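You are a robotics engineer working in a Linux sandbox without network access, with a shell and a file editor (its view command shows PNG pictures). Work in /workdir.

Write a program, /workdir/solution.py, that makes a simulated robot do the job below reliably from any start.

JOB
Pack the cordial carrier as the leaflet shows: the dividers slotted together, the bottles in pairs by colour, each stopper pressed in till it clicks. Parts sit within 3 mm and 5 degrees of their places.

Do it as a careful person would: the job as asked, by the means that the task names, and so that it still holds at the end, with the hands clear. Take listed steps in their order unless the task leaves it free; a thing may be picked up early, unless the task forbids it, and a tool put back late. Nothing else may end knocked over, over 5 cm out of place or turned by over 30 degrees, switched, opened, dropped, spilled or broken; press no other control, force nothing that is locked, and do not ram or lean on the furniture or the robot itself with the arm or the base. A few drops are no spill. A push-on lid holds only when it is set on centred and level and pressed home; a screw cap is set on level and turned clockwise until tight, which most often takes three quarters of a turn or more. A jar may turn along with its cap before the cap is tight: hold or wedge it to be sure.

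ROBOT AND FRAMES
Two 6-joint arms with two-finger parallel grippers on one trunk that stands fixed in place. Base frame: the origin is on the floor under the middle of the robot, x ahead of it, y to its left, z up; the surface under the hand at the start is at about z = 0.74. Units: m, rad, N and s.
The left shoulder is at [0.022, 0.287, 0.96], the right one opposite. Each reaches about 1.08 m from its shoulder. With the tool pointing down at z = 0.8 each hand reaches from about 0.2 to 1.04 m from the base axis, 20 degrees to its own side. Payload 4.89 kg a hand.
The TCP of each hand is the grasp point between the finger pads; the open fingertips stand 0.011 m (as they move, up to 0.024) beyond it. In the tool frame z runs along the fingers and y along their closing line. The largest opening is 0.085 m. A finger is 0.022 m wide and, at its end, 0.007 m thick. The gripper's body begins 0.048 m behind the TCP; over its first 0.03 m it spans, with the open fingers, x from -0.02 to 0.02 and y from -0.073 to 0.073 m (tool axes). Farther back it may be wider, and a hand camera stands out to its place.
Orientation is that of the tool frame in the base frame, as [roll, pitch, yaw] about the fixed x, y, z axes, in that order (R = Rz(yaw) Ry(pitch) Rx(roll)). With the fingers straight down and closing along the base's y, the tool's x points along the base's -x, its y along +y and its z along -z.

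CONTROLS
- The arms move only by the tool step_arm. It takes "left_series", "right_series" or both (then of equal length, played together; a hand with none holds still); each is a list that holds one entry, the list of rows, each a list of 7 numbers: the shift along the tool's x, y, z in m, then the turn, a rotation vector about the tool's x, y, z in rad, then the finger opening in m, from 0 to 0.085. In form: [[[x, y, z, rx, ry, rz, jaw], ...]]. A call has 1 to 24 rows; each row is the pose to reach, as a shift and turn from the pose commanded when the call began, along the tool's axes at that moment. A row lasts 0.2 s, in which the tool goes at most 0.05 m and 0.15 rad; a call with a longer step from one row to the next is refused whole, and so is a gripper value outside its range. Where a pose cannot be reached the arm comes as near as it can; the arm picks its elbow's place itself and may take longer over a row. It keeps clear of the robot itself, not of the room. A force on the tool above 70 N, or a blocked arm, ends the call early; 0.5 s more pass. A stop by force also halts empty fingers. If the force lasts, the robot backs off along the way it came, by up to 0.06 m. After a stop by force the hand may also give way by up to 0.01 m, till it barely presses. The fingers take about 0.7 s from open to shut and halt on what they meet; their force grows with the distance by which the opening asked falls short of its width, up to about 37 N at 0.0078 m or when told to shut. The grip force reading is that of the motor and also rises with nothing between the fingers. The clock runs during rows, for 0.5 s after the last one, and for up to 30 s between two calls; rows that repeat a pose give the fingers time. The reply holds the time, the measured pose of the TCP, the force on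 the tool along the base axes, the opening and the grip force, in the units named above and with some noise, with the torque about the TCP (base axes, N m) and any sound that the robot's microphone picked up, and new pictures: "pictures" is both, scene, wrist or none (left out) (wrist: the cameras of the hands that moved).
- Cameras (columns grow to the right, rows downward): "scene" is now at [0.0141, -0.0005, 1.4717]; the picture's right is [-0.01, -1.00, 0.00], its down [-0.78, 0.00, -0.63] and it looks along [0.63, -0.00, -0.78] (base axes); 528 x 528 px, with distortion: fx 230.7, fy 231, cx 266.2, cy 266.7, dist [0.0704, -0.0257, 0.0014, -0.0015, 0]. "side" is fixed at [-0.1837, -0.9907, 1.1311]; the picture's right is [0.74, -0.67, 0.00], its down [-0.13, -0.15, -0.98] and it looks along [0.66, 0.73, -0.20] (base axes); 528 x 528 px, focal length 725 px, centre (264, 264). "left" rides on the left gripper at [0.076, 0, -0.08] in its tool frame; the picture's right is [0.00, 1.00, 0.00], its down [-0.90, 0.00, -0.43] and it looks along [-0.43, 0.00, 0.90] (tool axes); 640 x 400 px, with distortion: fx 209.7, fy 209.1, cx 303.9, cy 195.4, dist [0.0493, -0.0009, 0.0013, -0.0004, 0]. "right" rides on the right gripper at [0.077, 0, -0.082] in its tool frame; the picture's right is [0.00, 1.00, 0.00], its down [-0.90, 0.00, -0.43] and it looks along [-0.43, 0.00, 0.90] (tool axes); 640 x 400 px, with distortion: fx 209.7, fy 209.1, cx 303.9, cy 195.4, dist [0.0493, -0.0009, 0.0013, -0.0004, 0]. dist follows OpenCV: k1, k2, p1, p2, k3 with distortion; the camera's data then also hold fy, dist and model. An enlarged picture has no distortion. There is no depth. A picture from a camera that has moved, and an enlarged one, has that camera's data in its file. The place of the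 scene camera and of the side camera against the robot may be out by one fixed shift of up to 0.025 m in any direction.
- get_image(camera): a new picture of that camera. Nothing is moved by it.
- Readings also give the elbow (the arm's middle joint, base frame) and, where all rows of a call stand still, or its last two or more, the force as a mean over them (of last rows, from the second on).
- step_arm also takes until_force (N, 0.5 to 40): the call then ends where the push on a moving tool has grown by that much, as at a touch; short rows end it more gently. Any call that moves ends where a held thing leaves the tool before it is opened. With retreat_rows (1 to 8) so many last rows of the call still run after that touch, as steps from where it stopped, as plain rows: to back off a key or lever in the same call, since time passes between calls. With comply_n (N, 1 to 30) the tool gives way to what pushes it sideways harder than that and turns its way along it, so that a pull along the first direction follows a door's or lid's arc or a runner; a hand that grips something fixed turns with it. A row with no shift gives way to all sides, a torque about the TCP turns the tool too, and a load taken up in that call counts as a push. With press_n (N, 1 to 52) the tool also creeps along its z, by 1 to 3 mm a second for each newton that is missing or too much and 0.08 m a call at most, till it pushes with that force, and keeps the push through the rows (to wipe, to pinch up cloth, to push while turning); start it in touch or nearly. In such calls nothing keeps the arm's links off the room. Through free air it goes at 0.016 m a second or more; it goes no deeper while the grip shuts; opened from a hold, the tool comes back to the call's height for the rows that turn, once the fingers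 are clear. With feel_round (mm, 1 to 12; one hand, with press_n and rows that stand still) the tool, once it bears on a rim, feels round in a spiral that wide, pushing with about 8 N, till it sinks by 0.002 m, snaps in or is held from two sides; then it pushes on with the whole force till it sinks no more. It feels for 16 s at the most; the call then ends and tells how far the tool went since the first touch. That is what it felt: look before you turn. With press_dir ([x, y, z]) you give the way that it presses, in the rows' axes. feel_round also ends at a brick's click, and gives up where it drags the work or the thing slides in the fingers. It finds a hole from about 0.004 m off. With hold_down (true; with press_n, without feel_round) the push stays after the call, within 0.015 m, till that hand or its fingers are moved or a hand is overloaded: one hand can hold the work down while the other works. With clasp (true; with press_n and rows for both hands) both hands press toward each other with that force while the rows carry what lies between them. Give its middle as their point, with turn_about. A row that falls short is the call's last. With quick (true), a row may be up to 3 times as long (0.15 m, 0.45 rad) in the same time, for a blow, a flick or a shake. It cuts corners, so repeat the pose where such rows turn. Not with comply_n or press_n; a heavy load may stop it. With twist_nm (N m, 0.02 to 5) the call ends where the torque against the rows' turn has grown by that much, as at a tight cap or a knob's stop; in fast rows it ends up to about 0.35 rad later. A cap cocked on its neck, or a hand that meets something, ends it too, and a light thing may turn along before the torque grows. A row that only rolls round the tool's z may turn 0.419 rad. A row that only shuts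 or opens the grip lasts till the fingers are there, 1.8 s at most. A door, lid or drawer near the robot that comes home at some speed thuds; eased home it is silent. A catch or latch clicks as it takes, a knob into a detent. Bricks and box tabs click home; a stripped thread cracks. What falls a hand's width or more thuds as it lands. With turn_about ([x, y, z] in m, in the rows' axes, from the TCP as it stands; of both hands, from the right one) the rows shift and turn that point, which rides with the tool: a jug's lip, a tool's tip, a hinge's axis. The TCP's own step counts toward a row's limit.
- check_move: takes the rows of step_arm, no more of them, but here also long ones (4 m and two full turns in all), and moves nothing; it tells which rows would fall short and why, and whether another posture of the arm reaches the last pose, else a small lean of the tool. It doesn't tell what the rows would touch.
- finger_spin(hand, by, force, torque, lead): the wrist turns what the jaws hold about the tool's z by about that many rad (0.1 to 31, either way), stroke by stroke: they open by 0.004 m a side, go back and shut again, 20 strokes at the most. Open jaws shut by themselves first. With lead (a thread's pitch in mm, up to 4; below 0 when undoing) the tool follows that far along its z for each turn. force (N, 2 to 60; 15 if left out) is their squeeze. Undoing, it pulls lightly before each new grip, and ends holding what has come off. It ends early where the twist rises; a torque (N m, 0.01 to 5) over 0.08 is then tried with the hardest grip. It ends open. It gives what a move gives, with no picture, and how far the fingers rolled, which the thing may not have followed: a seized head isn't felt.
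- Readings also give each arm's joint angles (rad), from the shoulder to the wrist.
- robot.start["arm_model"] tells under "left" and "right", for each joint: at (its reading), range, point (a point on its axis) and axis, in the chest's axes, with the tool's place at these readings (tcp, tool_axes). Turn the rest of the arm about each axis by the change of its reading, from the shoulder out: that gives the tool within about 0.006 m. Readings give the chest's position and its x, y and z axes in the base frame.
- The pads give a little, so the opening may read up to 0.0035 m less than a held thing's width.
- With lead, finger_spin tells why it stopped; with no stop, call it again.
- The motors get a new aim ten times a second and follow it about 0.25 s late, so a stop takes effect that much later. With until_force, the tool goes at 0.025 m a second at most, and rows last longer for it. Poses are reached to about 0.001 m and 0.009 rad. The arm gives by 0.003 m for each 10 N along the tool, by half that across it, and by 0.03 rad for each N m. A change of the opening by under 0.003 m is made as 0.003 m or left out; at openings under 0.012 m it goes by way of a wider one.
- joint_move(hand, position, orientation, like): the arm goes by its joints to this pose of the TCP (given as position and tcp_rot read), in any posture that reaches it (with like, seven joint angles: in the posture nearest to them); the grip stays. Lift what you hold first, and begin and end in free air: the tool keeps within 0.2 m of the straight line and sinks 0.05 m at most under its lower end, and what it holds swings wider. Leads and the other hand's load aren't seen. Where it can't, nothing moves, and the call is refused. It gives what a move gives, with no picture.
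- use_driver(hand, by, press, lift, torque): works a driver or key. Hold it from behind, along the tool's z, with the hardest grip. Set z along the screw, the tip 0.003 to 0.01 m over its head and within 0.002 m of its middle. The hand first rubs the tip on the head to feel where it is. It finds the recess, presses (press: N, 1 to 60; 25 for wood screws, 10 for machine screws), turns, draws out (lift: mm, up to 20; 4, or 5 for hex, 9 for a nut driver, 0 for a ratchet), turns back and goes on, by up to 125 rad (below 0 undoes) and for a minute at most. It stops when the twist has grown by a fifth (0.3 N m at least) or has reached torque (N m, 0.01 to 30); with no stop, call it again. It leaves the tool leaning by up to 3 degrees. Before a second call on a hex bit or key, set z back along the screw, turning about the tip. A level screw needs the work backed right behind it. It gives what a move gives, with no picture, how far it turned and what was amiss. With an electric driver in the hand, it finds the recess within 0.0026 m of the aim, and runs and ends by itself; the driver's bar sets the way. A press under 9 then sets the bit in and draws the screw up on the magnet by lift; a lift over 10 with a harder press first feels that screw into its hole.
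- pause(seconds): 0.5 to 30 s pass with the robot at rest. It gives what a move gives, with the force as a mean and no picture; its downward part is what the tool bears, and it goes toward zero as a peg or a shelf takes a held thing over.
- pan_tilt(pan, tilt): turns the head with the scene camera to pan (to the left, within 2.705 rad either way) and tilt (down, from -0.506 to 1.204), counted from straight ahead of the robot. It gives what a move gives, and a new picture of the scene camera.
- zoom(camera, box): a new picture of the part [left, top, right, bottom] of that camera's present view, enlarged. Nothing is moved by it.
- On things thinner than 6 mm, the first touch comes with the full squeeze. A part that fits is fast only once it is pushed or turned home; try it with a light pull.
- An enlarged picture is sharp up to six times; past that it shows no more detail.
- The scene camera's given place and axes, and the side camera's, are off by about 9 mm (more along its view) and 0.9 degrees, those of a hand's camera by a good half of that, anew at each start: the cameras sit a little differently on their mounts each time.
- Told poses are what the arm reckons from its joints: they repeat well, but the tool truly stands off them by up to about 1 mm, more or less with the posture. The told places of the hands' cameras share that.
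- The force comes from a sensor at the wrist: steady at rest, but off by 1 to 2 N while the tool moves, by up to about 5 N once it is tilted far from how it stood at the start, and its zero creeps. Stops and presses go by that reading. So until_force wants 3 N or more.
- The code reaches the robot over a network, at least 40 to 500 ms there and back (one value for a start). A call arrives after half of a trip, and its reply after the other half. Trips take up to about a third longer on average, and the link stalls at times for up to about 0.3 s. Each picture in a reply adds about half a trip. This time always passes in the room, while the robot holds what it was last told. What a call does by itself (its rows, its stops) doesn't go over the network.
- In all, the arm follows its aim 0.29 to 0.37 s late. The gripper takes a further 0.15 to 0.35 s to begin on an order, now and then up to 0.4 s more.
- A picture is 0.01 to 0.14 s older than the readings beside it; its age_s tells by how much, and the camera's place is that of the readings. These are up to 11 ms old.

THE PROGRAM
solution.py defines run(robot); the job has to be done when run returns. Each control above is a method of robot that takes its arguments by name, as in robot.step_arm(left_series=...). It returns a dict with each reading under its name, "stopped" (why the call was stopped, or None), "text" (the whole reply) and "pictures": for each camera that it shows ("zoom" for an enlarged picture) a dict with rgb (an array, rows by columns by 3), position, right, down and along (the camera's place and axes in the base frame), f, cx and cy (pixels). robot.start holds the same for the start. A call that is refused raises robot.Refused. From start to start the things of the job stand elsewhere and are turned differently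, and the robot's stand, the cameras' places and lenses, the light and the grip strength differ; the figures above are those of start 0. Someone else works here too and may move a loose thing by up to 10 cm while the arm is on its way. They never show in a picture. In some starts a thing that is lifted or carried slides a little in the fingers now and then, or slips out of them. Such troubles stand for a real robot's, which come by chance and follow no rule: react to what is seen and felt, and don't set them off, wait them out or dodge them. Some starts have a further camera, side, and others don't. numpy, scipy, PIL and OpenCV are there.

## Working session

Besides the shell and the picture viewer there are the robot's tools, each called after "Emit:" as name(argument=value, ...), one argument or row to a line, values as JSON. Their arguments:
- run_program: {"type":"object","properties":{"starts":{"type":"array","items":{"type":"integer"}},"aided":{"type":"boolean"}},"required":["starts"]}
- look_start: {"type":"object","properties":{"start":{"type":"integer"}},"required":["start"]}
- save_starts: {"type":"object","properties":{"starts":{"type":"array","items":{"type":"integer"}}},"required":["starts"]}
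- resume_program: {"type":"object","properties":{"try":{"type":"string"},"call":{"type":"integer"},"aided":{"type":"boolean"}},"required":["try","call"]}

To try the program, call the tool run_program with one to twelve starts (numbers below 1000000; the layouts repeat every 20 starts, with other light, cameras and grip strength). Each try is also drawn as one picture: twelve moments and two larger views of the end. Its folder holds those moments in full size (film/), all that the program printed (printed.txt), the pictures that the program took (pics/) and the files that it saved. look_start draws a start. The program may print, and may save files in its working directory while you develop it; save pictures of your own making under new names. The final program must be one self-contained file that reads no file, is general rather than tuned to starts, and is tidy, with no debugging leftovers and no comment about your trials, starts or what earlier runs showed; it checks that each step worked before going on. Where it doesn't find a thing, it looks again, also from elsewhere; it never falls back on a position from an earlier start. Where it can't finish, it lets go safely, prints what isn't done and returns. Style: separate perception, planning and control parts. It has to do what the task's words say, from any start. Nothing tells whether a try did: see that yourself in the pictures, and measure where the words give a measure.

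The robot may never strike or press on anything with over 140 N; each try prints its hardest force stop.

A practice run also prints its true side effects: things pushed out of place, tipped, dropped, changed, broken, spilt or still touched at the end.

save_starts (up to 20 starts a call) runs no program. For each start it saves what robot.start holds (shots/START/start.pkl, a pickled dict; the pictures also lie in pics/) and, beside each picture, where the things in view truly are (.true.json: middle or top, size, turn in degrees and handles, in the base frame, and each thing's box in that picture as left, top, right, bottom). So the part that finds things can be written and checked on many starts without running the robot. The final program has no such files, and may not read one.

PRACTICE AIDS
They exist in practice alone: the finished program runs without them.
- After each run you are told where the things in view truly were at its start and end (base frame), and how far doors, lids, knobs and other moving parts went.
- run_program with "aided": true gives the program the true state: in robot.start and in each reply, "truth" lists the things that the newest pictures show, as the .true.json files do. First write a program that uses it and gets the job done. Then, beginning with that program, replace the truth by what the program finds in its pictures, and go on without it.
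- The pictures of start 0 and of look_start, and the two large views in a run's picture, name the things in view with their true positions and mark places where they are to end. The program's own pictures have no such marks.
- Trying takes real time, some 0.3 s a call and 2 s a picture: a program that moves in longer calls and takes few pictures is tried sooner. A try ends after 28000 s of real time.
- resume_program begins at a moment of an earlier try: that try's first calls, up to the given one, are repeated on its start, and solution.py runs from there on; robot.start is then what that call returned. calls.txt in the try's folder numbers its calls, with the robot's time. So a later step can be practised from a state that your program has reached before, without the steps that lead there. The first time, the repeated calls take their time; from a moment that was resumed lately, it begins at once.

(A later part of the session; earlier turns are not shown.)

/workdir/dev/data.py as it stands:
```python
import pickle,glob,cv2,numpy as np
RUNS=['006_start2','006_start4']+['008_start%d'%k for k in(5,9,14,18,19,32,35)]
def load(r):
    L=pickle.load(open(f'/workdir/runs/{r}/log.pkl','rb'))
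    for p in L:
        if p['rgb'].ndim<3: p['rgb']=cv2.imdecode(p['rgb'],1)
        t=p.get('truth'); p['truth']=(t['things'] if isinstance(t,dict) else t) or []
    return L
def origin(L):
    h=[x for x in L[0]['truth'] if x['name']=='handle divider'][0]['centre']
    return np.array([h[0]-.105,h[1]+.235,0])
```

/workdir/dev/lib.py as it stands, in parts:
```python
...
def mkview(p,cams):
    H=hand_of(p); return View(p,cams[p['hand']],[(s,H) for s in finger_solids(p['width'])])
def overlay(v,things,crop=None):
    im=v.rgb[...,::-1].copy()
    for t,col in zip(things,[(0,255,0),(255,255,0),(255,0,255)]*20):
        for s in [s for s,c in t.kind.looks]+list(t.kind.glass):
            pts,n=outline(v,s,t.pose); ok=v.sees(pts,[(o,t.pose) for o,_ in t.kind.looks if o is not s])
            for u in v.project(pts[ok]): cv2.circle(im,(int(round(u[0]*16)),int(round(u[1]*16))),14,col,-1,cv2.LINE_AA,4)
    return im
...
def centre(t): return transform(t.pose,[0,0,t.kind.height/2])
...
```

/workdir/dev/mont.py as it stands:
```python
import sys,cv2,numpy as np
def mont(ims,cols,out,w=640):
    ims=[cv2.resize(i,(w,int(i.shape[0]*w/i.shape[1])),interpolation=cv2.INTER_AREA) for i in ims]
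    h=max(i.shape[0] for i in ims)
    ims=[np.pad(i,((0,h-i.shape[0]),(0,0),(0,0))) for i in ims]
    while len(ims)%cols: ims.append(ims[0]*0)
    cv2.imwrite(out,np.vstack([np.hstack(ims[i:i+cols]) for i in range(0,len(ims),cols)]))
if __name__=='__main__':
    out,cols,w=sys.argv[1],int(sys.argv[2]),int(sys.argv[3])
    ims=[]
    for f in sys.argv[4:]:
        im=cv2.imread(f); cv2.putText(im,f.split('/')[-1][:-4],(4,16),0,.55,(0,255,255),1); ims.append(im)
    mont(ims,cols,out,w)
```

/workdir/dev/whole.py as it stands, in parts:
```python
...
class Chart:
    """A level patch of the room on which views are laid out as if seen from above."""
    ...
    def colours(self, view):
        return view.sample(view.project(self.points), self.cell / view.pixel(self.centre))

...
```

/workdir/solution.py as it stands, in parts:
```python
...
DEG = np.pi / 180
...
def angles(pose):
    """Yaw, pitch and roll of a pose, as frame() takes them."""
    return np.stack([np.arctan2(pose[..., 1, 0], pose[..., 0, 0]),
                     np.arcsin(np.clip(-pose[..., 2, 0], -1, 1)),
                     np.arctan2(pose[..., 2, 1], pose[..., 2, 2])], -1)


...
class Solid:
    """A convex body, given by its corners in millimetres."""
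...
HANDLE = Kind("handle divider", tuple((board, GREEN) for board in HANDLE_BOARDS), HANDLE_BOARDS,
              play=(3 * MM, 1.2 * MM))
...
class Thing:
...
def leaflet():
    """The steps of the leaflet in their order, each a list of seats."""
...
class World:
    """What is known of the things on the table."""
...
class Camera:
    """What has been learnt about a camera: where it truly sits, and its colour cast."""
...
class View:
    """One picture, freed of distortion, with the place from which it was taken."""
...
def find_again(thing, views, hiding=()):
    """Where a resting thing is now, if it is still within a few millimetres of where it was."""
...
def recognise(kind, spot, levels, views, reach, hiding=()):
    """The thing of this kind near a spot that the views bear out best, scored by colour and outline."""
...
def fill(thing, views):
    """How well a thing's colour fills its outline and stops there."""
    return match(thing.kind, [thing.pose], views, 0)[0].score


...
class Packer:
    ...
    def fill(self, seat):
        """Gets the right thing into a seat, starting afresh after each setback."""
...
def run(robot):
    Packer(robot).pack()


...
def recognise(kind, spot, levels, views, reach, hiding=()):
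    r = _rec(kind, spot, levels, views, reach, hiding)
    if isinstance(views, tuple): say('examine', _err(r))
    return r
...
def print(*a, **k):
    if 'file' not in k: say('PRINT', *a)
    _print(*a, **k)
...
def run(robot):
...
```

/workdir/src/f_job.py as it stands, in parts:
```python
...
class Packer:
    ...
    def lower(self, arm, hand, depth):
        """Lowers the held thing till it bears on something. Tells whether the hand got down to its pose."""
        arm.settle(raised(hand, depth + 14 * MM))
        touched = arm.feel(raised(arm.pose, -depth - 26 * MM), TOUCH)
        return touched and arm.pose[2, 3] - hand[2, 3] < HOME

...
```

Emit:
run_program(
  starts=[0,7,11],
  aided=true,
)

```text
start 0: the program ran to its end; ended at 250 s after 174 calls; force stops 0; side effects: none; picture: runs/009_start0/film.png
truly, at the start (base frame, m): short divider middle [0.64, -0.2, 0.782], turned 0.0 degrees; short divider middle [0.64, -0.26, 0.782], turned 0.0 degrees; handle divider middle [0.775, -0.28, 0.818], turned -90.0 degrees; elderflower gift bottle middle [0.615, 0.31, 0.81], turned 12.0 degrees; elderflower gift bottle middle [0.61, 0.12, 0.81], turned -90.0 degrees; rosehip gift bottle middle [0.59, 0.198, 0.81], turned 168.0 degrees; rosehip gift bottle middle [0.699, 0.22, 0.81], turned -19.0 degrees; sloe gift bottle middle [0.693, 0.335, 0.81], turned 82.0 degrees; sloe gift bottle middle [0.709, 0.112, 0.81], turned 87.0 degrees; cork stopper middle [0.513, -0.39, 0.754], turned 98.0 degrees; cork stopper middle [0.541, -0.336, 0.765], turned -96.0 degrees; cork stopper middle [0.64, -0.399, 0.769], turned -90.0 degrees; cork stopper middle [0.64, -0.341, 0.769], turned -90.0 degrees; cork stopper middle [0.698, -0.399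, 0.769], turned -90.0 degrees; cork stopper middle [0.673, -0.3, 0.765], turned 100.0 degrees; bottle carrier middle [0.67, -0.045, 0.786], turned -90.0 degrees
truly, at the end (base frame, m): short divider middle [0.64, -0.2, 0.782], turned 0.0 degrees; short divider middle [0.64, -0.26, 0.782], turned 0.0 degrees; handle divider middle [0.775, -0.28, 0.818], turned -90.0 degrees; elderflower gift bottle middle [0.615, 0.31, 0.81], turned 12.0 degrees; elderflower gift bottle middle [0.61, 0.12, 0.81], turned -90.0 degrees; rosehip gift bottle middle [0.59, 0.198, 0.81], turned 168.0 degrees; rosehip gift bottle middle [0.699, 0.22, 0.81], turned -19.0 degrees; sloe gift bottle middle [0.693, 0.335, 0.81], turned 82.0 degrees; sloe gift bottle middle [0.709, 0.112, 0.81], turned 87.0 degrees; cork stopper middle [0.513, -0.39, 0.754], turned 98.0 degrees; cork stopper middle [0.541, -0.336, 0.765], turned -96.0 degrees; cork stopper middle [0.64, -0.399, 0.769], turned -90.0 degrees; cork stopper middle [0.64, -0.341, 0.769], turned -90.0 degrees; cork stopper middle [0.698, -0.399, 0.769], turned -90.0 degrees; cork stopper middle [0.673, -0.3, 0.765], turned 100.0 degrees
Giving up: the right hand finds no place to look from
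Not done: left short divider, right short divider, handle divider, far yellow bottle, near yellow bottle, far red bottle, near red bottle, far purple bottle, near purple bottle, stopper of the far yellow bottle, stopper of the far red bottle, stopper of the far purple bottle, stopper of the near yellow bottle, stopper of the near red bottle, stopper of the near purple bottle

start 7: the program ran to its end; ended at 116 s after 79 calls; force stops 0; side effects: none; picture: runs/009_start7/film.png
truly, at the start (base frame, m): short divider middle [0.64, -0.2, 0.782], turned 0.0 degrees; short divider middle [0.64, -0.26, 0.782], turned 0.0 degrees; handle divider middle [0.775, -0.28, 0.818], turned -90.0 degrees; elderflower gift bottle middle [0.61, 0.29, 0.81], turned -90.0 degrees; elderflower gift bottle middle [0.61, 0.12, 0.81], turned -90.0 degrees; rosehip gift bottle middle [0.61, 0.205, 0.81], turned -90.0 degrees; rosehip gift bottle middle [0.72, 0.205, 0.81], turned -90.0 degrees; sloe gift bottle middle [0.699, 0.354, 0.81], turned 73.0 degrees; sloe gift bottle middle [0.735, 0.127, 0.81], turned -33.0 degrees; cork stopper middle [0.551, -0.425, 0.765], turned 147.0 degrees; cork stopper middle [0.515, -0.296, 0.754], turned 60.0 degrees; cork stopper middle [0.64, -0.399, 0.769], turned -90.0 degrees; cork stopper middle [0.64, -0.341, 0.769], turned -90.0 degrees; cork stopper middle [0.722, -0.432, 0.765], turned -118.0 degrees; cork stopper middle [0.698, -0.341, 0.769], turned -90.0 degrees; bottle carrier middle [0.67, -0.045, 0.786], turned -90.0 degrees
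truly, at the end (base frame, m): short divider middle [0.64, -0.2, 0.782], turned 0.0 degrees; short divider middle [0.64, -0.26, 0.782], turned 0.0 degrees; handle divider middle [0.775, -0.28, 0.818], turned -90.0 degrees; elderflower gift bottle middle [0.61, 0.29, 0.81], turned -90.0 degrees; elderflower gift bottle middle [0.61, 0.12, 0.81], turned -90.0 degrees; rosehip gift bottle middle [0.61, 0.205, 0.81], turned -90.0 degrees; rosehip gift bottle middle [0.72, 0.205, 0.81], turned -90.0 degrees; sloe gift bottle middle [0.699, 0.354, 0.81], turned 73.0 degrees; sloe gift bottle middle [0.735, 0.127, 0.81], turned -33.0 degrees; cork stopper middle [0.551, -0.425, 0.765], turned 147.0 degrees; cork stopper middle [0.515, -0.296, 0.754], turned 60.0 degrees; cork stopper middle [0.64, -0.399, 0.769], turned -90.0 degrees; cork stopper middle [0.64, -0.341, 0.769], turned -90.0 degrees; cork stopper middle [0.722, -0.432, 0.765], turned -118.0 degrees; cork stopper middle [0.698, -0.341, 0.769], turned -90.0 degrees
Giving up: the left hand finds no place to look from
Not done: left short divider, right short divider, handle divider, far yellow bottle, near yellow bottle, far red bottle, near red bottle, far purple bottle, near purple bottle, stopper of the far yellow bottle, stopper of the far red bottle, stopper of the far purple bottle, stopper of the near yellow bottle, stopper of the near red bottle, stopper of the near purple bottle

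start 11: the program ran to its end; ended at 1166 s after 680 calls; force stops 0; side effects: none; picture: runs/009_start11/film.png
truly, at the start (base frame, m): short divider middle [0.74, -0.25, 0.782], turned 0.0 degrees; short divider middle [0.74, -0.31, 0.782], turned 0.0 degrees; handle divider middle [0.875, -0.33, 0.818], turned -90.0 degrees; elderflower gift bottle middle [0.729, 0.253, 0.81], turned 45.0 degrees; elderflower gift bottle middle [0.711, 0.047, 0.81], turned -107.0 degrees; rosehip gift bottle middle [0.715, 0.143, 0.81], turned -145.0 degrees; rosehip gift bottle middle [0.816, 0.141, 0.81], turned 147.0 degrees; sloe gift bottle middle [0.849, 0.236, 0.81], turned -94.0 degrees; sloe gift bottle middle [0.82, 0.07, 0.81], turned -90.0 degrees; cork stopper middle [0.605, -0.473, 0.754], turned -62.0 degrees; cork stopper middle [0.625, -0.379, 0.754], turned 71.0 degrees; cork stopper middle [0.74, -0.449, 0.769], turned -90.0 degrees; cork stopper middle [0.74, -0.391, 0.769], turned -90.0 degrees; cork stopper middle [0.779, -0.504, 0.754], turned 37.0 degrees; cork stopper middle [0.798, -0.391, 0.769], turned -90.0 degrees; bottle carrier middle [0.77, -0.095, 0.786], turned -90.0 degrees
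truly, at the end (base frame, m): short divider middle [0.771, -0.066, 0.79], turned 0.0 degrees; short divider middle [0.771, -0.122, 0.79], turned 0.0 degrees; handle divider middle [0.771, -0.094, 0.826], turned -90.0 degrees; elderflower gift bottle middle [0.799, -0.038, 0.818], turned 27.0 degrees; elderflower gift bottle middle [0.744, -0.039, 0.818], turned -119.0 degrees; rosehip gift bottle middle [0.743, -0.096, 0.818], turned -158.0 degrees; rosehip gift bottle middle [0.799, -0.095, 0.818], turned 131.0 degrees; sloe gift bottle middle [0.742, -0.151, 0.818], turned -118.0 degrees; sloe gift bottle middle [0.799, -0.15, 0.818], turned -100.0 degrees; cork stopper middle [0.799, -0.038, 0.877], turned -18.0 degrees; cork stopper middle [0.799, -0.095, 0.877], turned 68.0 degrees; cork stopper middle [0.744, -0.039, 0.877], turned -60.0 degrees; cork stopper middle [0.743, -0.096, 0.877], turned -75.0 degrees; cork stopper middle [0.799, -0.15, 0.877], turned 63.0 degrees; cork stopper middle [0.742, -0.151, 0.877], turned -76.0 degrees
handle divider: no handle divider that could be taken is in sight
The carrier is packed.
```

```bash
cd /workdir; cut -c1-170 runs/009_start7/log.txt; cut -c1-170 runs/009_start11/log.txt | head -150
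```

```text
6 10 find_mat 0.58 [699.6,-18.4,751.0] [-0.0,-0.0,0.0] 
7 10 find_carrier carrie 0.93 [673.9,-19.5,786.0] t0[0.0,-0.0,0.0] 
10 17 find_carrier carrie 0.80 [666.1,-51.4,786.0] t0 ERR[-3.9,-6.4,0.0] T0[-0.0,-0.0,0.0] 
10 17 find_mat 0.64 [685.8,-47.3,751.0] [-1.0,-0.0,0.0] 
31 48 calibrate left carrie 0.97 [670.2,-44.3,786.5] t0 [-0.0,-0.0,0.0] mount [2.8,2.5,7.3] drift [0.0,0.0,0.0] mat [690.6,-45.1,751.5] 
31 48 search yellow bottle 0.49 0.47 0.22 0.20 
31 48 search red bottle 0.40 0.37 
31 48 search purple bottle 0.38 0.33 
45 60 examine red bo 0.31 [611.1,205.2,812.0] t0 ERR[1.1,0.2,2.0] T0
45 60 examine yellow 0.49 [610.0,120.6,810.2] t0 ERR[-0.0,0.6,0.2] T0
45 60 examine yellow 0.48 [610.2,290.7,809.7] t0 ERR[0.2,0.7,-0.3] T0
45 60 examine red bo 0.36 [720.0,205.7,809.6] t0 ERR[0.0,0.7,-0.4] T0
45 60 examine purple 0.36 [735.1,127.5,809.3] t0 ERR[0.1,0.5,-0.7] T0
51 69 examine purple 0.31 [699.2,355.0,808.5] t0 ERR[0.2,1.0,-1.5] T0
59 78 examine yellow 0.09 [751.2,502.4,763.8] t89 ERR[141.2,212.4,-46.2] T0
59 78 examine yellow 0.08 [782.1,625.8,764.2] t90 ERR[172.1,335.8,-45.8] T0
59 78 search handle divider  
59 78 search short divider 0.32 0.25 0.25 0.22 
66 93 examine short  0.00 [537.9,-69.5,813.7] t0 ERR[-102.1,130.5,31.7] T0
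78 106 examine short  0.18 [843.0,125.0,780.6] t0 ERR[203.0,325.0,-1.4] T0
78 106 examine short  0.17 [844.8,208.5,772.5] t0 ERR[204.8,408.5,-9.5] T0
78 106 examine short  0.16 [843.1,30.0,780.6] t0 ERR[203.1,230.0,-1.4] T0
78 106 search stopper 0.16 0.14 0.13 0.12 0.11 
78 106 PRINT Giving up: the left hand finds no place to look from
80 116 PRINT Not done: left short divider, right short divider, handle divider, far yellow bottle, near yellow bottle, far red bottle, near red bottle, far purple bottle,
80 116 cpu 15
6 10 find_mat 0.44 [823.9,-117.2,751.0] [1.0,-0.0,0.0] 
7 10 find_carrier carrie 0.92 [797.0,-105.5,786.0] t0[4.0,-0.0,0.0] 
11 19 find_carrier carrie 0.91 [775.0,-91.5,786.0] t0 ERR[5.0,3.5,0.0] T0[-0.0,-0.0,0.0] 
11 19 find_mat 0.48 [792.2,-95.5,751.0] [-0.0,-0.0,0.0] 
32 53 calibrate left carrie 0.92 [770.0,-95.0,786.5] t0 [0.0,-0.0,0.0] mount [-1.8,-0.6,-5.1] drift [0.0,0.0,0.0] mat [790.7,-95.5,751.5] 
32 53 search yellow bottle 0.48 0.47 0.22 0.17 0.13 
32 53 search red bottle 0.38 0.35 
32 53 search purple bottle 0.38 0.36 
44 66 examine yellow 0.49 [711.0,47.0,810.1] t0 ERR[-0.0,-0.0,0.1] T0
44 66 examine red bo 0.35 [714.7,143.1,808.6] t0 ERR[-0.3,0.1,-1.4] T0
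44 66 examine red bo 0.37 [816.0,141.1,809.0] t0 ERR[-0.0,0.1,-1.0] T0
44 66 examine purple 0.37 [819.6,70.1,809.5] t0 ERR[-0.4,0.1,-0.5] T0
52 76 examine yellow 0.55 [728.8,253.3,809.7] t0 ERR[-0.2,0.3,-0.3] T0
52 76 examine purple 0.34 [848.9,236.3,809.0] t0 ERR[-0.1,0.3,-1.0] T0
62 86 examine yellow 0.13 [804.5,506.0,764.8] t92 ERR[75.5,253.0,-45.2] T0
62 86 examine yellow 0.10 [916.0,456.5,763.6] t88 ERR[187.0,203.5,-46.4] T0
62 86 examine yellow 0.11 [913.9,452.9,763.7] t90 ERR[184.9,199.9,-46.3] T0
62 86 search handle divider  
62 86 search short divider 0.40 0.37 0.32 0.24 0.15 
70 100 examine short  0.00 [637.7,-46.2,813.4] t0 ERR[-102.3,203.8,31.4] T0
70 100 examine short  0.00 [637.7,-132.9,813.6] t0 ERR[-102.3,117.1,31.6] T0
76 110 examine short  0.13 [945.2,182.3,772.0] t0 ERR[205.2,432.3,-10.0] T0
84 123 examine short  0.24 [942.9,-206.0,780.4] t0 ERR[202.9,44.0,-1.6] T0
84 123 examine short  0.19 [942.5,-97.7,780.9] t0 ERR[202.5,152.3,-1.1] T0
84 123 search stopper 0.18 0.15 0.13 0.06 0.05 
94 132 examine stoppe 0.06 [1019.3,-122.8,753.0] t97 ERR[221.3,268.2,-16.0] T0
94 132 examine stoppe 0.04 [995.1,-76.3,751.7] t90 ERR[197.1,314.7,-17.3] T0
94 132 examine stoppe 0.08 [1019.5,13.3,753.0] t94 ERR[221.5,404.3,-16.0] T0
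94 132 survey left {'yellow': 2, 'red bo': 2, 'purple': 2} clutter 0 (16s)
101 150 find_carrier carrie 0.90 [768.7,-91.4,786.5] t0 ERR[-1.3,3.6,0.5] T0[0.0,-0.0,0.0] 
122 184 calibrate right carrie 0.92 [770.0,-95.0,786.5] t0 [0.0,-0.0,0.0] mount [-2.3,1.5,2.4] drift [1.1,0.6,0.3] mat [790.7,-95.5,751.5] 
122 184 search handle divider 0.35 
122 184 search short divider 0.66 0.56 0.46 0.41 0.35 0.24 0.19 0.13 0.10 0.05 (4s)
132 196 examine short  0.60 [740.0,-310.4,782.7] t0 ERR[0.0,-0.4,0.7] T0
132 196 examine short  0.69 [740.3,-250.5,782.6] t0 ERR[0.3,-0.5,0.6] T0
132 196 examine handle 0.24 [879.0,-330.8,817.2] t0 ERR[4.0,-0.8,-0.8] T0
140 205 examine short  0.14 [942.4,-120.4,781.5] t0 ERR[202.4,129.6,-0.5] T0
140 205 examine short  0.13 [942.6,-241.7,782.1] t0 ERR[202.6,8.3,0.1] T0
146 215 examine short  0.14 [942.5,-420.1,783.2] t0 ERR[202.5,-110.1,1.2] T0
146 215 search stopper 0.70 0.65 0.64 0.63 0.54 0.47 0.17 0.15 0.14 0.14 0.11 0.11 0.11 0.10 0.10 0.09 0.09 0.09 0.08 0.05 (7s)
152 232 examine stoppe 0.02 [584.9,-641.6,752.9] t90 ERR[-20.1,-168.6,-1.1] T0
164 240 examine stoppe 0.46 [605.2,-473.7,753.8] t0 ERR[0.2,-0.7,-0.2] T0
164 240 examine stoppe 0.54 [625.2,-379.6,753.8] t0 ERR[0.2,-0.6,-0.2] T0
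164 240 examine stoppe 0.57 [740.4,-449.5,768.9] t0 ERR[0.4,-0.5,-0.1] T0
164 240 examine stoppe 0.65 [740.3,-391.4,768.9] t0 ERR[0.3,-0.4,-0.1] T0
172 252 examine stoppe 0.65 [779.5,-504.2,754.3] t0 ERR[0.5,-0.2,0.3] T0
172 252 examine stoppe 0.66 [798.3,-391.3,769.4] t0 ERR[0.3,-0.3,0.4] T0
178 261 examine stoppe 0.10 [996.9,-267.5,752.6] t64 ERR[198.9,123.5,-16.4] T0
186 271 examine stoppe 0.08 [1003.9,-94.0,751.9] t63 ERR[205.9,297.0,-17.1] T0
186 271 survey right {'yellow': 2, 'red bo': 2, 'purple': 2, 'short ': 2, 'stoppe': 6} clutter 1 (18s)
186 271 plan_step left short divider right [0.0,-0.0,0.0]>[0.0,-0.0,0.0] cost 0.1 
190 278 find_again short  0.92 [740.3,-250.4,782.6] t0 ERR[0.3,-0.4,0.6] T0 moved[-0.1,0.1,-0.0] fill 0.91 
196 291 check_carrier carrie 0.90 [770.0,-95.1,786.5] t0 ERR[0.0,-0.1,0.5] T0[0.1] 
198 291 find_in_hand short  0.77 [770.7,-67.7,922.5] t0 ERR[-0.3,-0.7,-1.5] T0 slid[-0.0,-0.5,-2.4][-0.1,0.1,0.2] 
201 295 check_carrier carrie 0.86 [770.2,-95.0,786.5] t0 ERR[0.2,0.0,0.5] T0[0.1] 
203 295 find_in_hand short  0.85 [769.9,-67.2,880.2] t0 ERR[-0.1,-0.2,-2.8] T0 slid[0.0,0.4,-1.0][0.0,-0.1,-0.1] 
207 308 lower True [0.8,-0.0,-3.3] 
209 312 plan_step right short divider right [0.0,-0.0,0.0]>[0.0,-0.0,0.0] cost 0.1 
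213 318 find_again short  0.88 [739.9,-310.3,782.7] t0 ERR[-0.1,-0.3,0.7] T0 moved[-0.1,0.1,-0.0] fill 0.93 
221 333 check_carrier carrie 0.93 [770.4,-95.2,786.5] t0 ERR[0.4,-0.2,0.5] T0[0.1] 
223 333 find_in_hand short  0.85 [769.8,-123.3,923.6] t1 ERR[-0.2,-0.3,-1.4] T0 slid[0.1,-0.5,-1.9][-0.1,-0.1,0.0] 
226 337 check_carrier carrie 0.90 [770.1,-95.2,786.5] t0 ERR[0.1,-0.2,0.5] T0[0.1] 
228 337 find_in_hand short  0.86 [770.7,-123.1,880.4] t0 ERR[-0.3,-0.1,-1.6] T0 slid[-0.0,0.2,-0.2][0.1,-0.1,0.0] 
234 352 lower True [0.2,0.6,-1.9] 
236 356 plan_step handle divider NONE 
236 356 PRINT handle divider: no handle divider that could be taken is in sight
244 368 search handle divider 0.36 
250 376 examine handle 0.47 [875.4,-330.3,818.4] t0 ERR[0.4,-0.3,0.4] T0
250 376 search stopper 0.68 0.65 0.61 0.60 0.56 0.47 0.18 0.17 0.15 0.12 0.12 0.11 0.11 0.10 0.10 0.10 0.09 0.09 0.08 0.06 0.06 (6s)
262 392 examine stoppe 0.48 [605.5,-473.4,754.3] t0 ERR[0.5,-0.4,0.3] T0
262 392 examine stoppe 0.53 [625.2,-379.4,754.3] t0 ERR[0.2,-0.4,0.3] T0
262 392 examine stoppe 0.52 [740.3,-449.2,769.6] t0 ERR[0.3,-0.2,0.6] T0
262 392 examine stoppe 0.64 [740.3,-391.2,769.4] t0 ERR[0.3,-0.2,0.4] T0
270 403 examine stoppe 0.04 [756.8,-639.7,752.8] t68 ERR[-22.2,-135.7,-1.2] T0
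270 403 examine stoppe 0.48 [779.5,-504.4,753.9] t0 ERR[0.5,-0.4,-0.1] T0
276 412 examine stoppe 0.62 [798.2,-391.2,769.0] t0 ERR[0.2,-0.2,-0.0] T0
282 420 examine stoppe 0.09 [996.9,-273.8,752.2] t64 ERR[198.9,117.2,-16.8] T0
290 430 examine stoppe 0.08 [1018.8,-105.6,756.7] t180 ERR[220.8,285.4,-12.3] T0
290 430 survey right {'yellow': 2, 'red bo': 2, 'purple': 2, 'handle': 1, 'stoppe': 6} clutter 0 (12s)
290 430 plan_step handle divider right [90.0,-0.0,0.0]>[90.0,-0.0,0.0] cost 1.2 
294 438 find_again handle 0.85 [875.3,-330.1,818.4] t0 ERR[0.3,-0.1,0.4] T0 moved[-0.1,0.1,0.0] fill 0.69 
303 456 check_carrier carrie 0.93 [770.5,-95.1,786.5] t0 ERR[0.5,-0.1,0.5] T0[0.1] 
305 456 find_in_hand handle 0.67 [769.7,-95.9,962.1] t0 ERR[-0.3,0.1,0.1] T0 slid[0.0,-1.1,-0.3][0.2,-0.1,0.2] 
308 460 check_carrier carrie 0.94 [770.6,-94.8,786.5] t0 ERR[0.6,0.2,0.5] T0[0.1] 
310 460 find_in_hand handle 0.67 [770.5,-95.2,916.7] t1 ERR[0.5,-0.2,-0.3] T1 slid[0.4,-0.1,-0.4][-0.1,0.1,-0.2] 
313 472 lower True [0.0,0.5,-1.1] 
315 476 plan_step far yellow bottle left [17.0,-8.0,0.0]>[0.0,-8.0,0.0] cost 0.5 
321 492 find_again yellow 0.70 [729.0,253.2,809.7] t0 ERR[0.0,0.2,-0.3] T0 moved[0.2,-0.1,0.0] fill 0.91 
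328 507 check_carrier carrie 0.94 [770.1,-94.9,786.5] t0 ERR[0.1,0.1,0.5] T0[0.1] 
330 507 find_in_hand yellow 0.71 [806.7,-38.1,998.2] t0 ERR[-0.3,-0.1,-0.8] T0 slid[0.5,0.0,-0.2][0.0,-0.3,-0.0] 
333 512 check_carrier carrie 0.90 [770.2,-94.9,786.5] t0 ERR[0.2,0.1,0.5] T0[0.1] 
335 512 find_in_hand yellow 0.67 [804.6,-39.4,908.7] t1 ERR[0.6,-0.4,-0.3] T1 slid[-0.2,-0.1,-0.4][-0.0,0.8,0.1] 
340 527 lower True [0.8,-0.1,-1.3] 
342 531 plan_step near yellow bottle left [-18.0,-0.0,0.0]>[-30.0,-0.0,0.0] cost 0.2 
346 536 find_again yellow 0.57 [710.7,47.2,810.1] t0 ERR[-0.3,0.2,0.1] T0 moved[-0.2,0.2,0.0] fill 0.79 
354 551 check_carrier carrie 0.91 [770.3,-94.7,786.5] t0 ERR[0.3,0.3,0.5] T0[0.2] 
356 551 find_in_hand yellow 0.69 [735.0,-39.2,997.3] t0 ERR[-0.0,-0.2,-0.7] T0 slid[-0.3,-0.0,-0.5][-0.0,0.0,0.1] 
359 556 check_carrier carrie 0.92 [770.1,-95.0,786.5] t0 ERR[0.1,0.0,0.5] T0[0.2] 
361 556 find_in_hand yellow 0.65 [734.4,-39.5,909.3] t0 ERR[-0.6,0.5,0.3] T0 slid[-0.4,-0.2,0.8][-0.0,0.0,0.0] 
364 568 lower True [-0.2,0.2,0.2] 
366 572 plan_step far red bottle left [16.0,-8.0,0.0]>[0.0,-8.0,0.0] cost 1.4 
370 578 find_again red bo 0.66 [815.9,141.4,808.9] t0 ERR[-0.1,0.4,-1.1] T0 moved[-0.1,0.3,-0.1] fill 0.65 
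380 596 check_carrier carrie 0.92 [770.2,-94.9,786.5] t0 ERR[0.2,0.1,0.5] T0[0.1] 
382 596 find_in_hand red bo 0.68 [781.8,-82.7,997.5] t0 ERR[0.8,0.3,-1.5] T0 slid[0.5,0.0,-0.8][0.0,0.3,-0.1] 
385 601 check_carrier carrie 0.92 [770.3,-95.0,786.5] t0 ERR[0.3,0.0,0.5] T0[0.0] 
387 601 find_in_hand red bo 0.67 [806.0,-95.2,908.6] t0 ERR[1.0,-0.2,-1.4] T1 slid[0.1,-0.0,0.4][-0.0,0.4,0.0] 
393 617 lower True [0.7,-0.2,-1.8] 
395 621 plan_step near red bottle left [16.0,-0.0,0.0]>[0.0,-0.0,0.0] cost 0.5 
399 627 find_again red bo 0.62 [715.2,143.5,808.6] t0 ERR[0.2,0.5,-1.4] T0 moved[0.5,0.4,-0.0] fill 0.59 
409 646 check_carrier carrie 0.93 [770.1,-94.7,786.5] t0 ERR[0.1,0.3,0.5] T0[0.1] 
411 646 find_in_hand red bo 0.70 [732.5,-93.1,996.6] t0 ERR[0.5,-0.1,-1.4] T0 slid[-0.1,0.5,-2.2][-0.0,0.3,0.1] 
414 650 check_carrier carrie 0.89 [770.0,-95.0,786.5] t0 ERR[0.0,0.0,0.5] T0[0.0] 
416 650 find_in_hand red bo 0.64 [734.8,-95.5,908.5] t0 ERR[-0.2,0.5,-0.5] T0 slid[-0.4,-0.3,0.6][-0.1,-0.0,0.0] 
419 663 lower True [-0.4,-0.4,-1.3] 
421 667 plan_step far purple bottle left [-18.0,-16.0,0.0]>[-30.0,-16.0,0.0] cost 1.6 
425 672 find_again purple 0.60 [820.1,69.7,809.3] t0 ERR[0.1,-0.3,-0.7] T0 moved[0.5,-0.3,-0.2] fill 0.68 
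433 688 check_carrier carrie 0.82 [771.1,-95.2,786.5] t0 ERR[1.1,-0.2,0.5] T0[0.3] 
435 688 find_in_hand purple 0.66 [793.2,-144.2,999.1] t0 ERR[0.2,-0.2,-0.9] T0 slid[0.6,0.5,0.1][-0.1,-0.3,0.2] 
438 693 check_carrier carrie 0.88 [770.3,-95.1,786.5] t0 ERR[0.3,-0.1,0.5] T0[0.0] 
440 693 find_in_hand purple 0.60 [805.7,-152.6,908.0] t1 ERR[0.7,-0.6,-2.0] T1 slid[-0.0,-0.4,-1.2][-0.0,1.1,0.1] 
444 708 lower True [0.8,0.5,-2.2] 
446 711 plan_step near purple bottle left [29.0,-8.0,0.0]>[0.0,-8.0,0.0] cost 1.2 
450 718 find_again purple 0.59 [849.0,236.3,808.9] t0 ERR[0.0,0.3,-1.1] T0 moved[0.2,0.1,-0.2] fill 0.60 
459 736 check_carrier carrie 0.90 [769.8,-94.9,786.5] t0 ERR[-0.2,0.1,0.5] T0[-0.0] 
461 736 find_in_hand purple 0.67 [729.2,-146.9,1000.1] t0 ERR[0.2,0.1,-0.9] T0 slid[-0.1,0.6,-0.2][-0.0,-0.0,0.2] 
464 741 check_carrier carrie 0.84 [769.6,-95.3,786.5] t0 ERR[-0.4,-0.3,0.5] T0[-0.2] 
466 741 find_in_hand purple 0.64 [734.0,-150.9,908.3] t0 ERR[0.0,0.1,-1.7] T0 slid[-0.1,-0.1,-0.1][-0.0,0.1,0.1] 
470 756 lower True [0.3,-0.1,-1.9] 
472 759 plan_step stopper of the far yellow bottle right [-29.0,-0.0,0.0]>[15.0,-0.0,0.0] cost 0.1 (8s)
479 784 find_again stoppe 0.71 [605.3,-473.9,754.0] t0 ERR[0.3,-0.9,-0.0] T0 moved[-0.1,-0.5,-0.3] fill 0.77 
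489 804 check_carrier carrie 0.93 [770.4,-95.1,786.5] t0 ERR[0.4,-0.1,0.5] T0[0.1] 
490 804 find_in_hand stoppe 0.74 [797.9,-40.0,950.0] t0 ERR[0.9,0.0,0.0] T0 slid[0.5,-0.9,-0.7][-0.0,0.2,-0.0] 
493 808 find_again yellow 0.67 [797.5,-38.5,818.6] t0 ERR[-0.5,-0.5,0.6] T0 moved[-0.9,0.6,0.1] fill 0.38 
494 808 find_in_hand stoppe 0.72 [797.4,-38.6,919.0] t0 ERR[0.4,0.4,-1.0] T0 slid[0.1,0.2,-0.1][-0.0,0.1,0.1] 
497 816 lower True [1.2,0.3,0.5] 
500 819 find_again stoppe 0.84 [798.1,-38.4,877.8] t0 ERR[0.1,-0.4,-0.2] T0 moved[0.6,0.0,-0.0] fill 0.83 
510 839 EVENT ['heard: snap'] stopped in row 21 (right hand): the force on the tool changed by as much as was asked; the commanded pose now lies on the row's li
510 839 feel True 32 F[-0.6, -0.6, 4.4] 
511 840 plan_step stopper of the far red bottle right [-0.0,-0.0,0.0]>[0.0,-0.0,0.0] cost 0.7 (6s)
516 856 find_again stoppe 0.66 [625.5,-379.7,754.0] t0 ERR[0.5,-0.7,0.0] T0 moved[0.2,-0.3,-0.3] fill 0.81 
525 874 check_carrier carrie 0.91 [770.5,-95.2,786.5] t0 ERR[0.5,-0.2,0.5] T0[0.1] 
526 874 find_in_hand stoppe 0.67 [799.1,-95.5,947.8] t0 ERR[1.1,-0.5,-0.2] T2 slid[0.7,-0.9,-0.9][0.0,0.2,-0.2] 
529 878 find_again red bo 0.65 [797.6,-95.6,818.4] t0 ERR[-0.4,-0.6,0.4] T0 moved[-0.9,-0.5,-0.0] fill 0.29 
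530 878 find_in_hand stoppe 0.68 [798.4,-95.1,918.5] t0 ERR[0.4,-0.1,-0.5] T1 slid[0.1,0.2,-0.4][0.0,0.3,-0.1] 
532 884 lower True [1.4,0.4,-0.4] 
535 888 find_again stoppe 0.85 [799.0,-95.3,877.7] t0 ERR[-0.0,-0.3,-0.3] T0 moved[1.4,0.3,-0.0] fill 0.75 
544 906 EVENT ['heard: snap'] stopped in row 22 (right hand): the force on the tool changed by as much as was asked; the commanded pose now lies on the row's li
544 906 feel True 32 F[-0.6, 0.0, 4.5] 
545 908 plan_step stopper of the far purple bottle right [-29.0,-0.0,0.0]>[0.0,-0.0,0.0] cost 0.9 (5s)
550 922 find_again stoppe 0.67 [779.4,-504.6,753.8] t0 ERR[0.4,-0.6,-0.2] T0 moved[-0.1,-0.2,-0.1] fill 0.82 
```

```bash
cd /workdir; cat > dev/cases.py <<'E'
"""replay a run with its own solution.py, capture perception inputs in plain form"""
import sys,os,pickle,importlib.util,cv2,numpy as np
def capture(run):
    d='/workdir/runs/'+run; out=d+'/cases.pkl'
    if os.path.exists(out): return pickle.load(open(out,'rb'))
    os.makedirs('/tmp/rp%d'%os.getpid(),exist_ok=True); cwd=os.getcwd(); os.chdir('/tmp/rp%d'%os.getpid())
    sp=importlib.util.spec_from_file_location('sol',d+'/solution.py'); S=importlib.util.module_from_spec(sp); sys.modules['sol']=S; sp.loader.exec_module(S)
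    C=[]; memo={}
    def plain(x):
        if isinstance(x,S.View):
            k=memo.setdefault(id(x),(x,cv2.imencode('.png',x.rgb)[1]))[1]
            return ('V',k,x.focal,x.centre,x.told,dict(vars(x.camera)),plain(x.fingers))
        if isinstance(x,S.Solid): return ('S',x.corners)
        if isinstance(x,S.Kind): return ('K',x.name)
        if isinstance(x,S.Thing): return ('T',x.kind.name,x.pose,x.score)
        if isinstance(x,S.World): return ('W',plain(x.mat),plain(x.carrier),plain(x.loose),{s.name:p for s,p in x.packed.items()},{k:plain(v) for k,v in x.clutter.items()})
        if isinstance(x,S.Seat): return ('E',x.name)
        if isinstance(x,(list,tuple)): return [plain(y) for y in x]
        if isinstance(x,dict): return None
        return x
    depth=[0]
    for name in 'recognise find_again find_in_hand search find_clutter find_carrier plan_step refine'.split():
        def mk(name,f):
            def g(*a,**k):
                if not depth[0]: C.append(dict(f=name,n=len(S._LOG),args=plain(a),truth=S._T[0]))
                depth[0]+=1
                try: return f(*a,**k)
                finally: depth[0]-=1
            return g
        setattr(S,name,mk(name,getattr(S,name)))
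    S.REPLAY=(d+'/log.pkl',None); S.run(None); os.chdir(cwd)
    pickle.dump(C,open(out,'wb')); return C
def build(x):
    import whole as W
    K={k.name:k for k in(W.MAT,W.CARRIER,W.SHORT,W.HANDLE,W.STOPPER,*W.BOTTLES)}; seats={s.name:s for st in SEATS() for s in st}
    if isinstance(x,list): return [build(y) for y in x]
    if not isinstance(x,tuple): return x
    if x[0]=='S': return W.Solid(x[1]*1000)
    if x[0]=='K': return K[x[1]]
    if x[0]=='E': return seats[x[1]]
    if x[0]=='T': return W.Thing(K[x[1]],x[2],x[3])
    if x[0]=='W':
        w=W.World(); w.mat,w.carrier,w.loose=map(build,x[1:4]); w.packed={seats[k]:v for k,v in x[4].items()}; w.clutter={k:build(v) for k,v in x[5].items()}; return w
    v=W.View.__new__(W.View); v.rgb=cv2.imdecode(x[1],1); v.focal,v.centre,v.told=x[2:5]; v.camera=W.Camera(**x[5]); v.fingers=build(x[6]); v.blurred={}; return v
_S=[]
def SEATS():
    import whole as W
    if not _S: _S.extend(W.leaflet())
    return _S
def cases(run,f=None,n=None):
    return [dict(c,args=build(c['args'])) for c in capture(run) if (f is None or c['f']==f) and (n is None or c['n']==n)]
if __name__=='__main__':
    for r in sys.argv[1:]: print(r,len(capture(r)))
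E
cd dev; cat > q.py <<'E'
from lib import *
from cases import cases
c=[c for c in cases('009_start11','recognise',132) if c['args'][0] is HANDLE][0]; a=c['args']
t=recognise(*a); print(t.score,centre(t)*1000,angles(t.pose)/DEG,fill(t,a[3]))
u=find_again(t,a[3]); print(u.score,centre(u)*1000,fill(u,a[3]))
ims=[overlay(v,[t,u]) for v in a[3]]
c=cases('009_start11','find_clutter')[0]; ims+=[v.rgb[...,::-1] for v in c['args'][0]]
mont(ims,2,'/workdir/pics/a.png',640)
E
time python q.py
```

```text
handle divider: no handle divider that could be taken is in sight
The carrier is packed.
0.2381809615776886 [ 878.99 -330.82  817.17] [87.5 -0.   0. ] 0.7310331
0.5135668169638227 [ 875.7  -330.41  817.56] 0.75993574
real	1m51.412s
user	1m54.566s
sys	0m1.934s
```

View /workdir/pics/a.png

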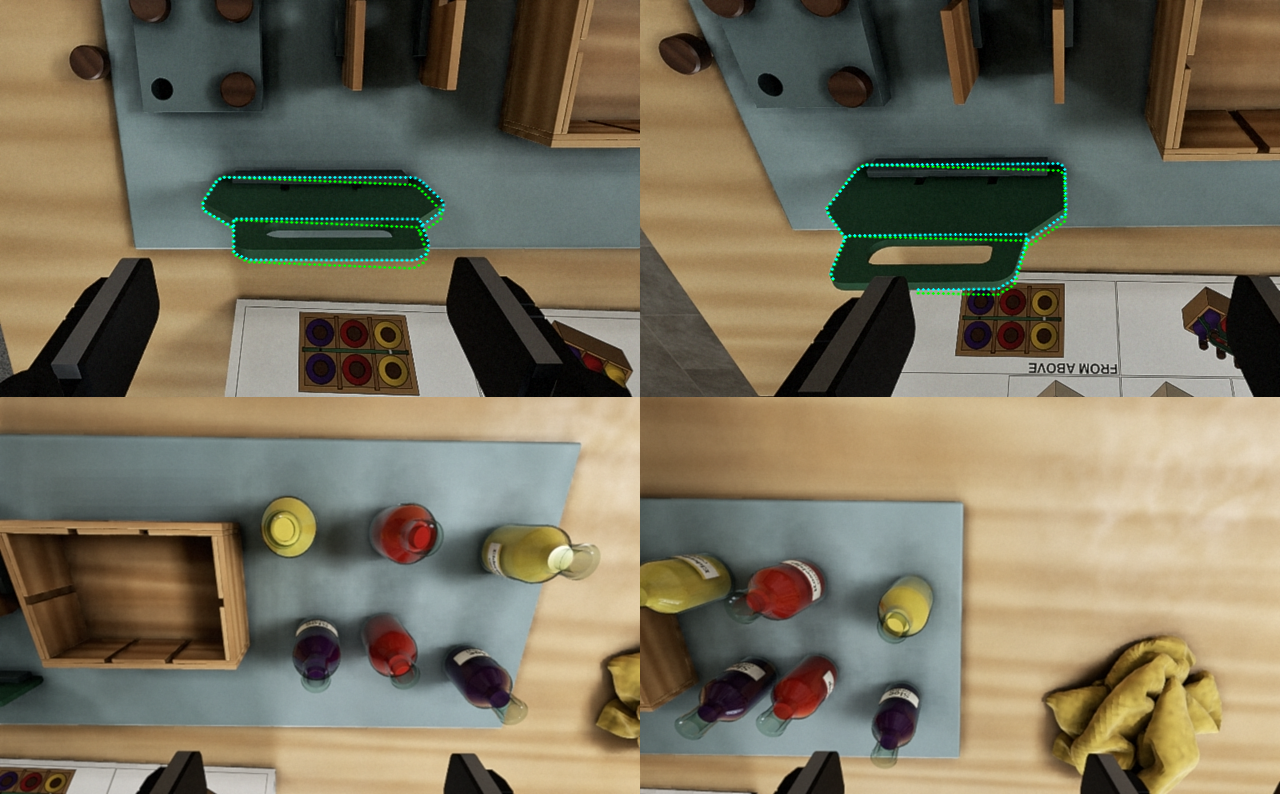

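```bash
cd /workdir/dev; cat > q.py <<'E'
from lib import *
import pickle
C=pickle.load(open('cams.pkl','rb'))
def hc(rgb):
    t=rgb.sum(-1)+30; w=(rgb[...,0]-rgb[...,1])/t; s=(rgb[...,1]-rgb[...,2])/t; return np.arctan2(s,w)/DEG,np.hypot(w,s)
ims=[]
for r in RUNS:
    L=load(r); o=origin(L); cams={h:Camera(*C[r][h]) for h in('left','right')}
    p=[p for p in L if p['tag']=='survey' and p['hand']=='left'][1]; v=mkview(p,cams); ims.append(v.rgb[...,::-1])
    ts=[x for x in p['truth'] if 'shirt' in x['name'].lower()]
    q=lambda c,r:[np.percentile(a,[10,50,90]).round(2) for a in hc(Chart(c,r,.003).colours(v))]
    print(r,ts and (np.array(ts[0]['centre'])-o,ts[0]['size']),*q(o+[.108,.605,.76],.04),'| table',*q(o+[-.03,.6,.74],.03))
mont(ims,3,'/workdir/pics/a.png',420)
E
python q.py
```

```text
Traceback (most recent call last):
  File "/workdir/dev/q.py", line 12, in <module>
    print(r,ts and (np.array(ts[0]['centre'])-o,ts[0]['size']),*q(o+[.108,.605,.76],.04),'| table',*q(o+[-.03,.6,.74],.03))
                                                ~~~~~^^^^^^^^
KeyError: 'size'
```

View /workdir/pics/a.png

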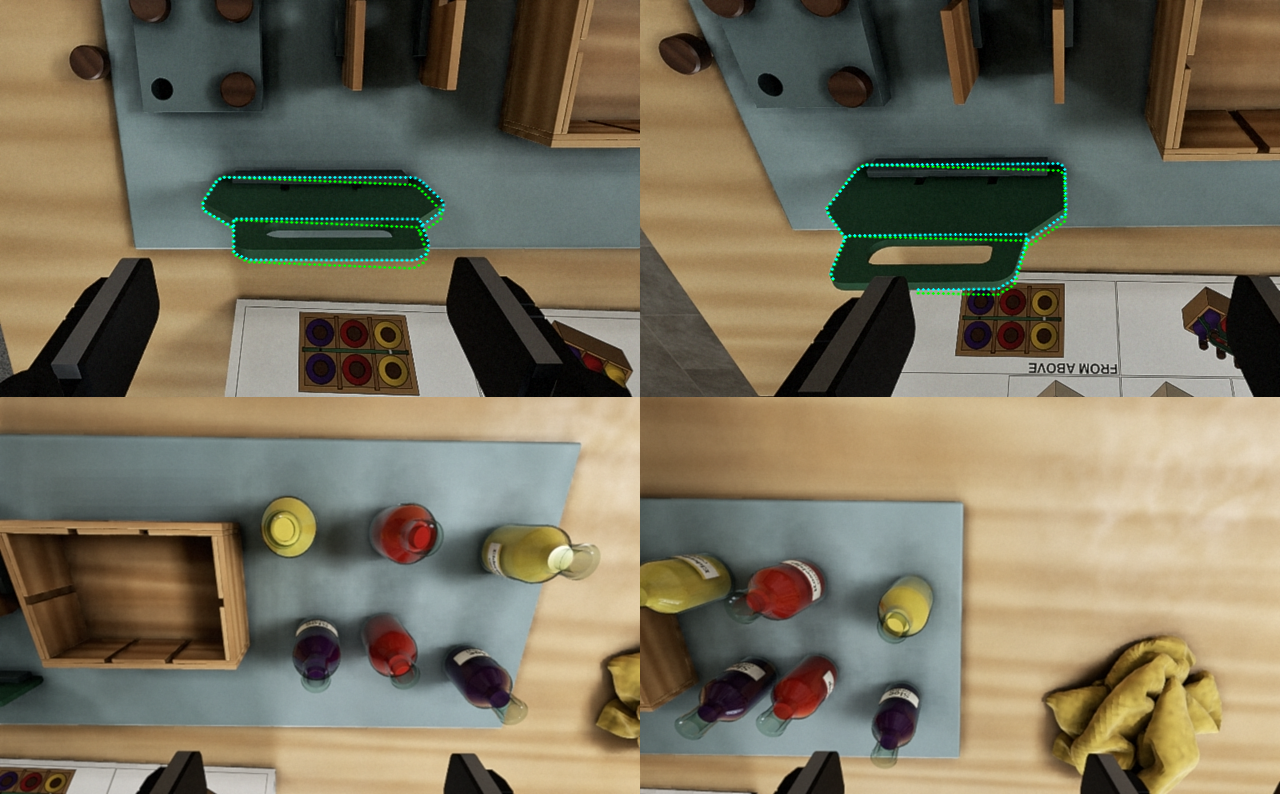

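```bash
cd /workdir/dev; sed -i "s/,ts\[0\]\['size'\])/)/" q.py; python q.py
```

```text
006_start2 [0.11 0.6  0.77] [43.59 54.3  61.34] [0.19 0.22 0.26] | table [36.37 38.61 40.54] [0.08 0.11 0.12]
006_start4 [0.11 0.6  0.77] [48.58 58.66 68.27] [0.15 0.21 0.26] | table [38.67 41.62 47.15] [0.04 0.07 0.08]
008_start5 [0.11 0.6  0.77] [48.67 59.09 67.  ] [0.16 0.21 0.26] | table [33.99 37.83 40.21] [0.06 0.07 0.08]
008_start9 [0.11 0.6  0.77] [49.87 55.25 60.78] [0.19 0.22 0.26] | table [34.72 36.55 37.96] [0.09 0.11 0.12]
008_start14 [0.11 0.6  0.77] [46.45 53.42 61.84] [0.19 0.23 0.26] | table [32.88 35.72 38.11] [0.1  0.12 0.14]
008_start18 [0.11 0.6  0.77] [49.17 54.07 58.63] [0.2  0.23 0.26] | table [32.97 34.64 35.68] [0.1  0.12 0.13]
008_start19 [0.11 0.6  0.77] [45.32 53.68 59.26] [0.18 0.23 0.26] | table [33.14 34.89 36.17] [0.11 0.13 0.14]
008_start32 [0.11 0.6  0.77] [45.82 53.47 57.24] [0.19 0.23 0.26] | table [31.46 32.98 33.92] [0.11 0.13 0.14]
008_start35 [0.11 0.6  0.77] [46.1  53.95 62.98] [0.18 0.22 0.26] | table [35.03 37.85 39.61] [0.09 0.11 0.12]
```

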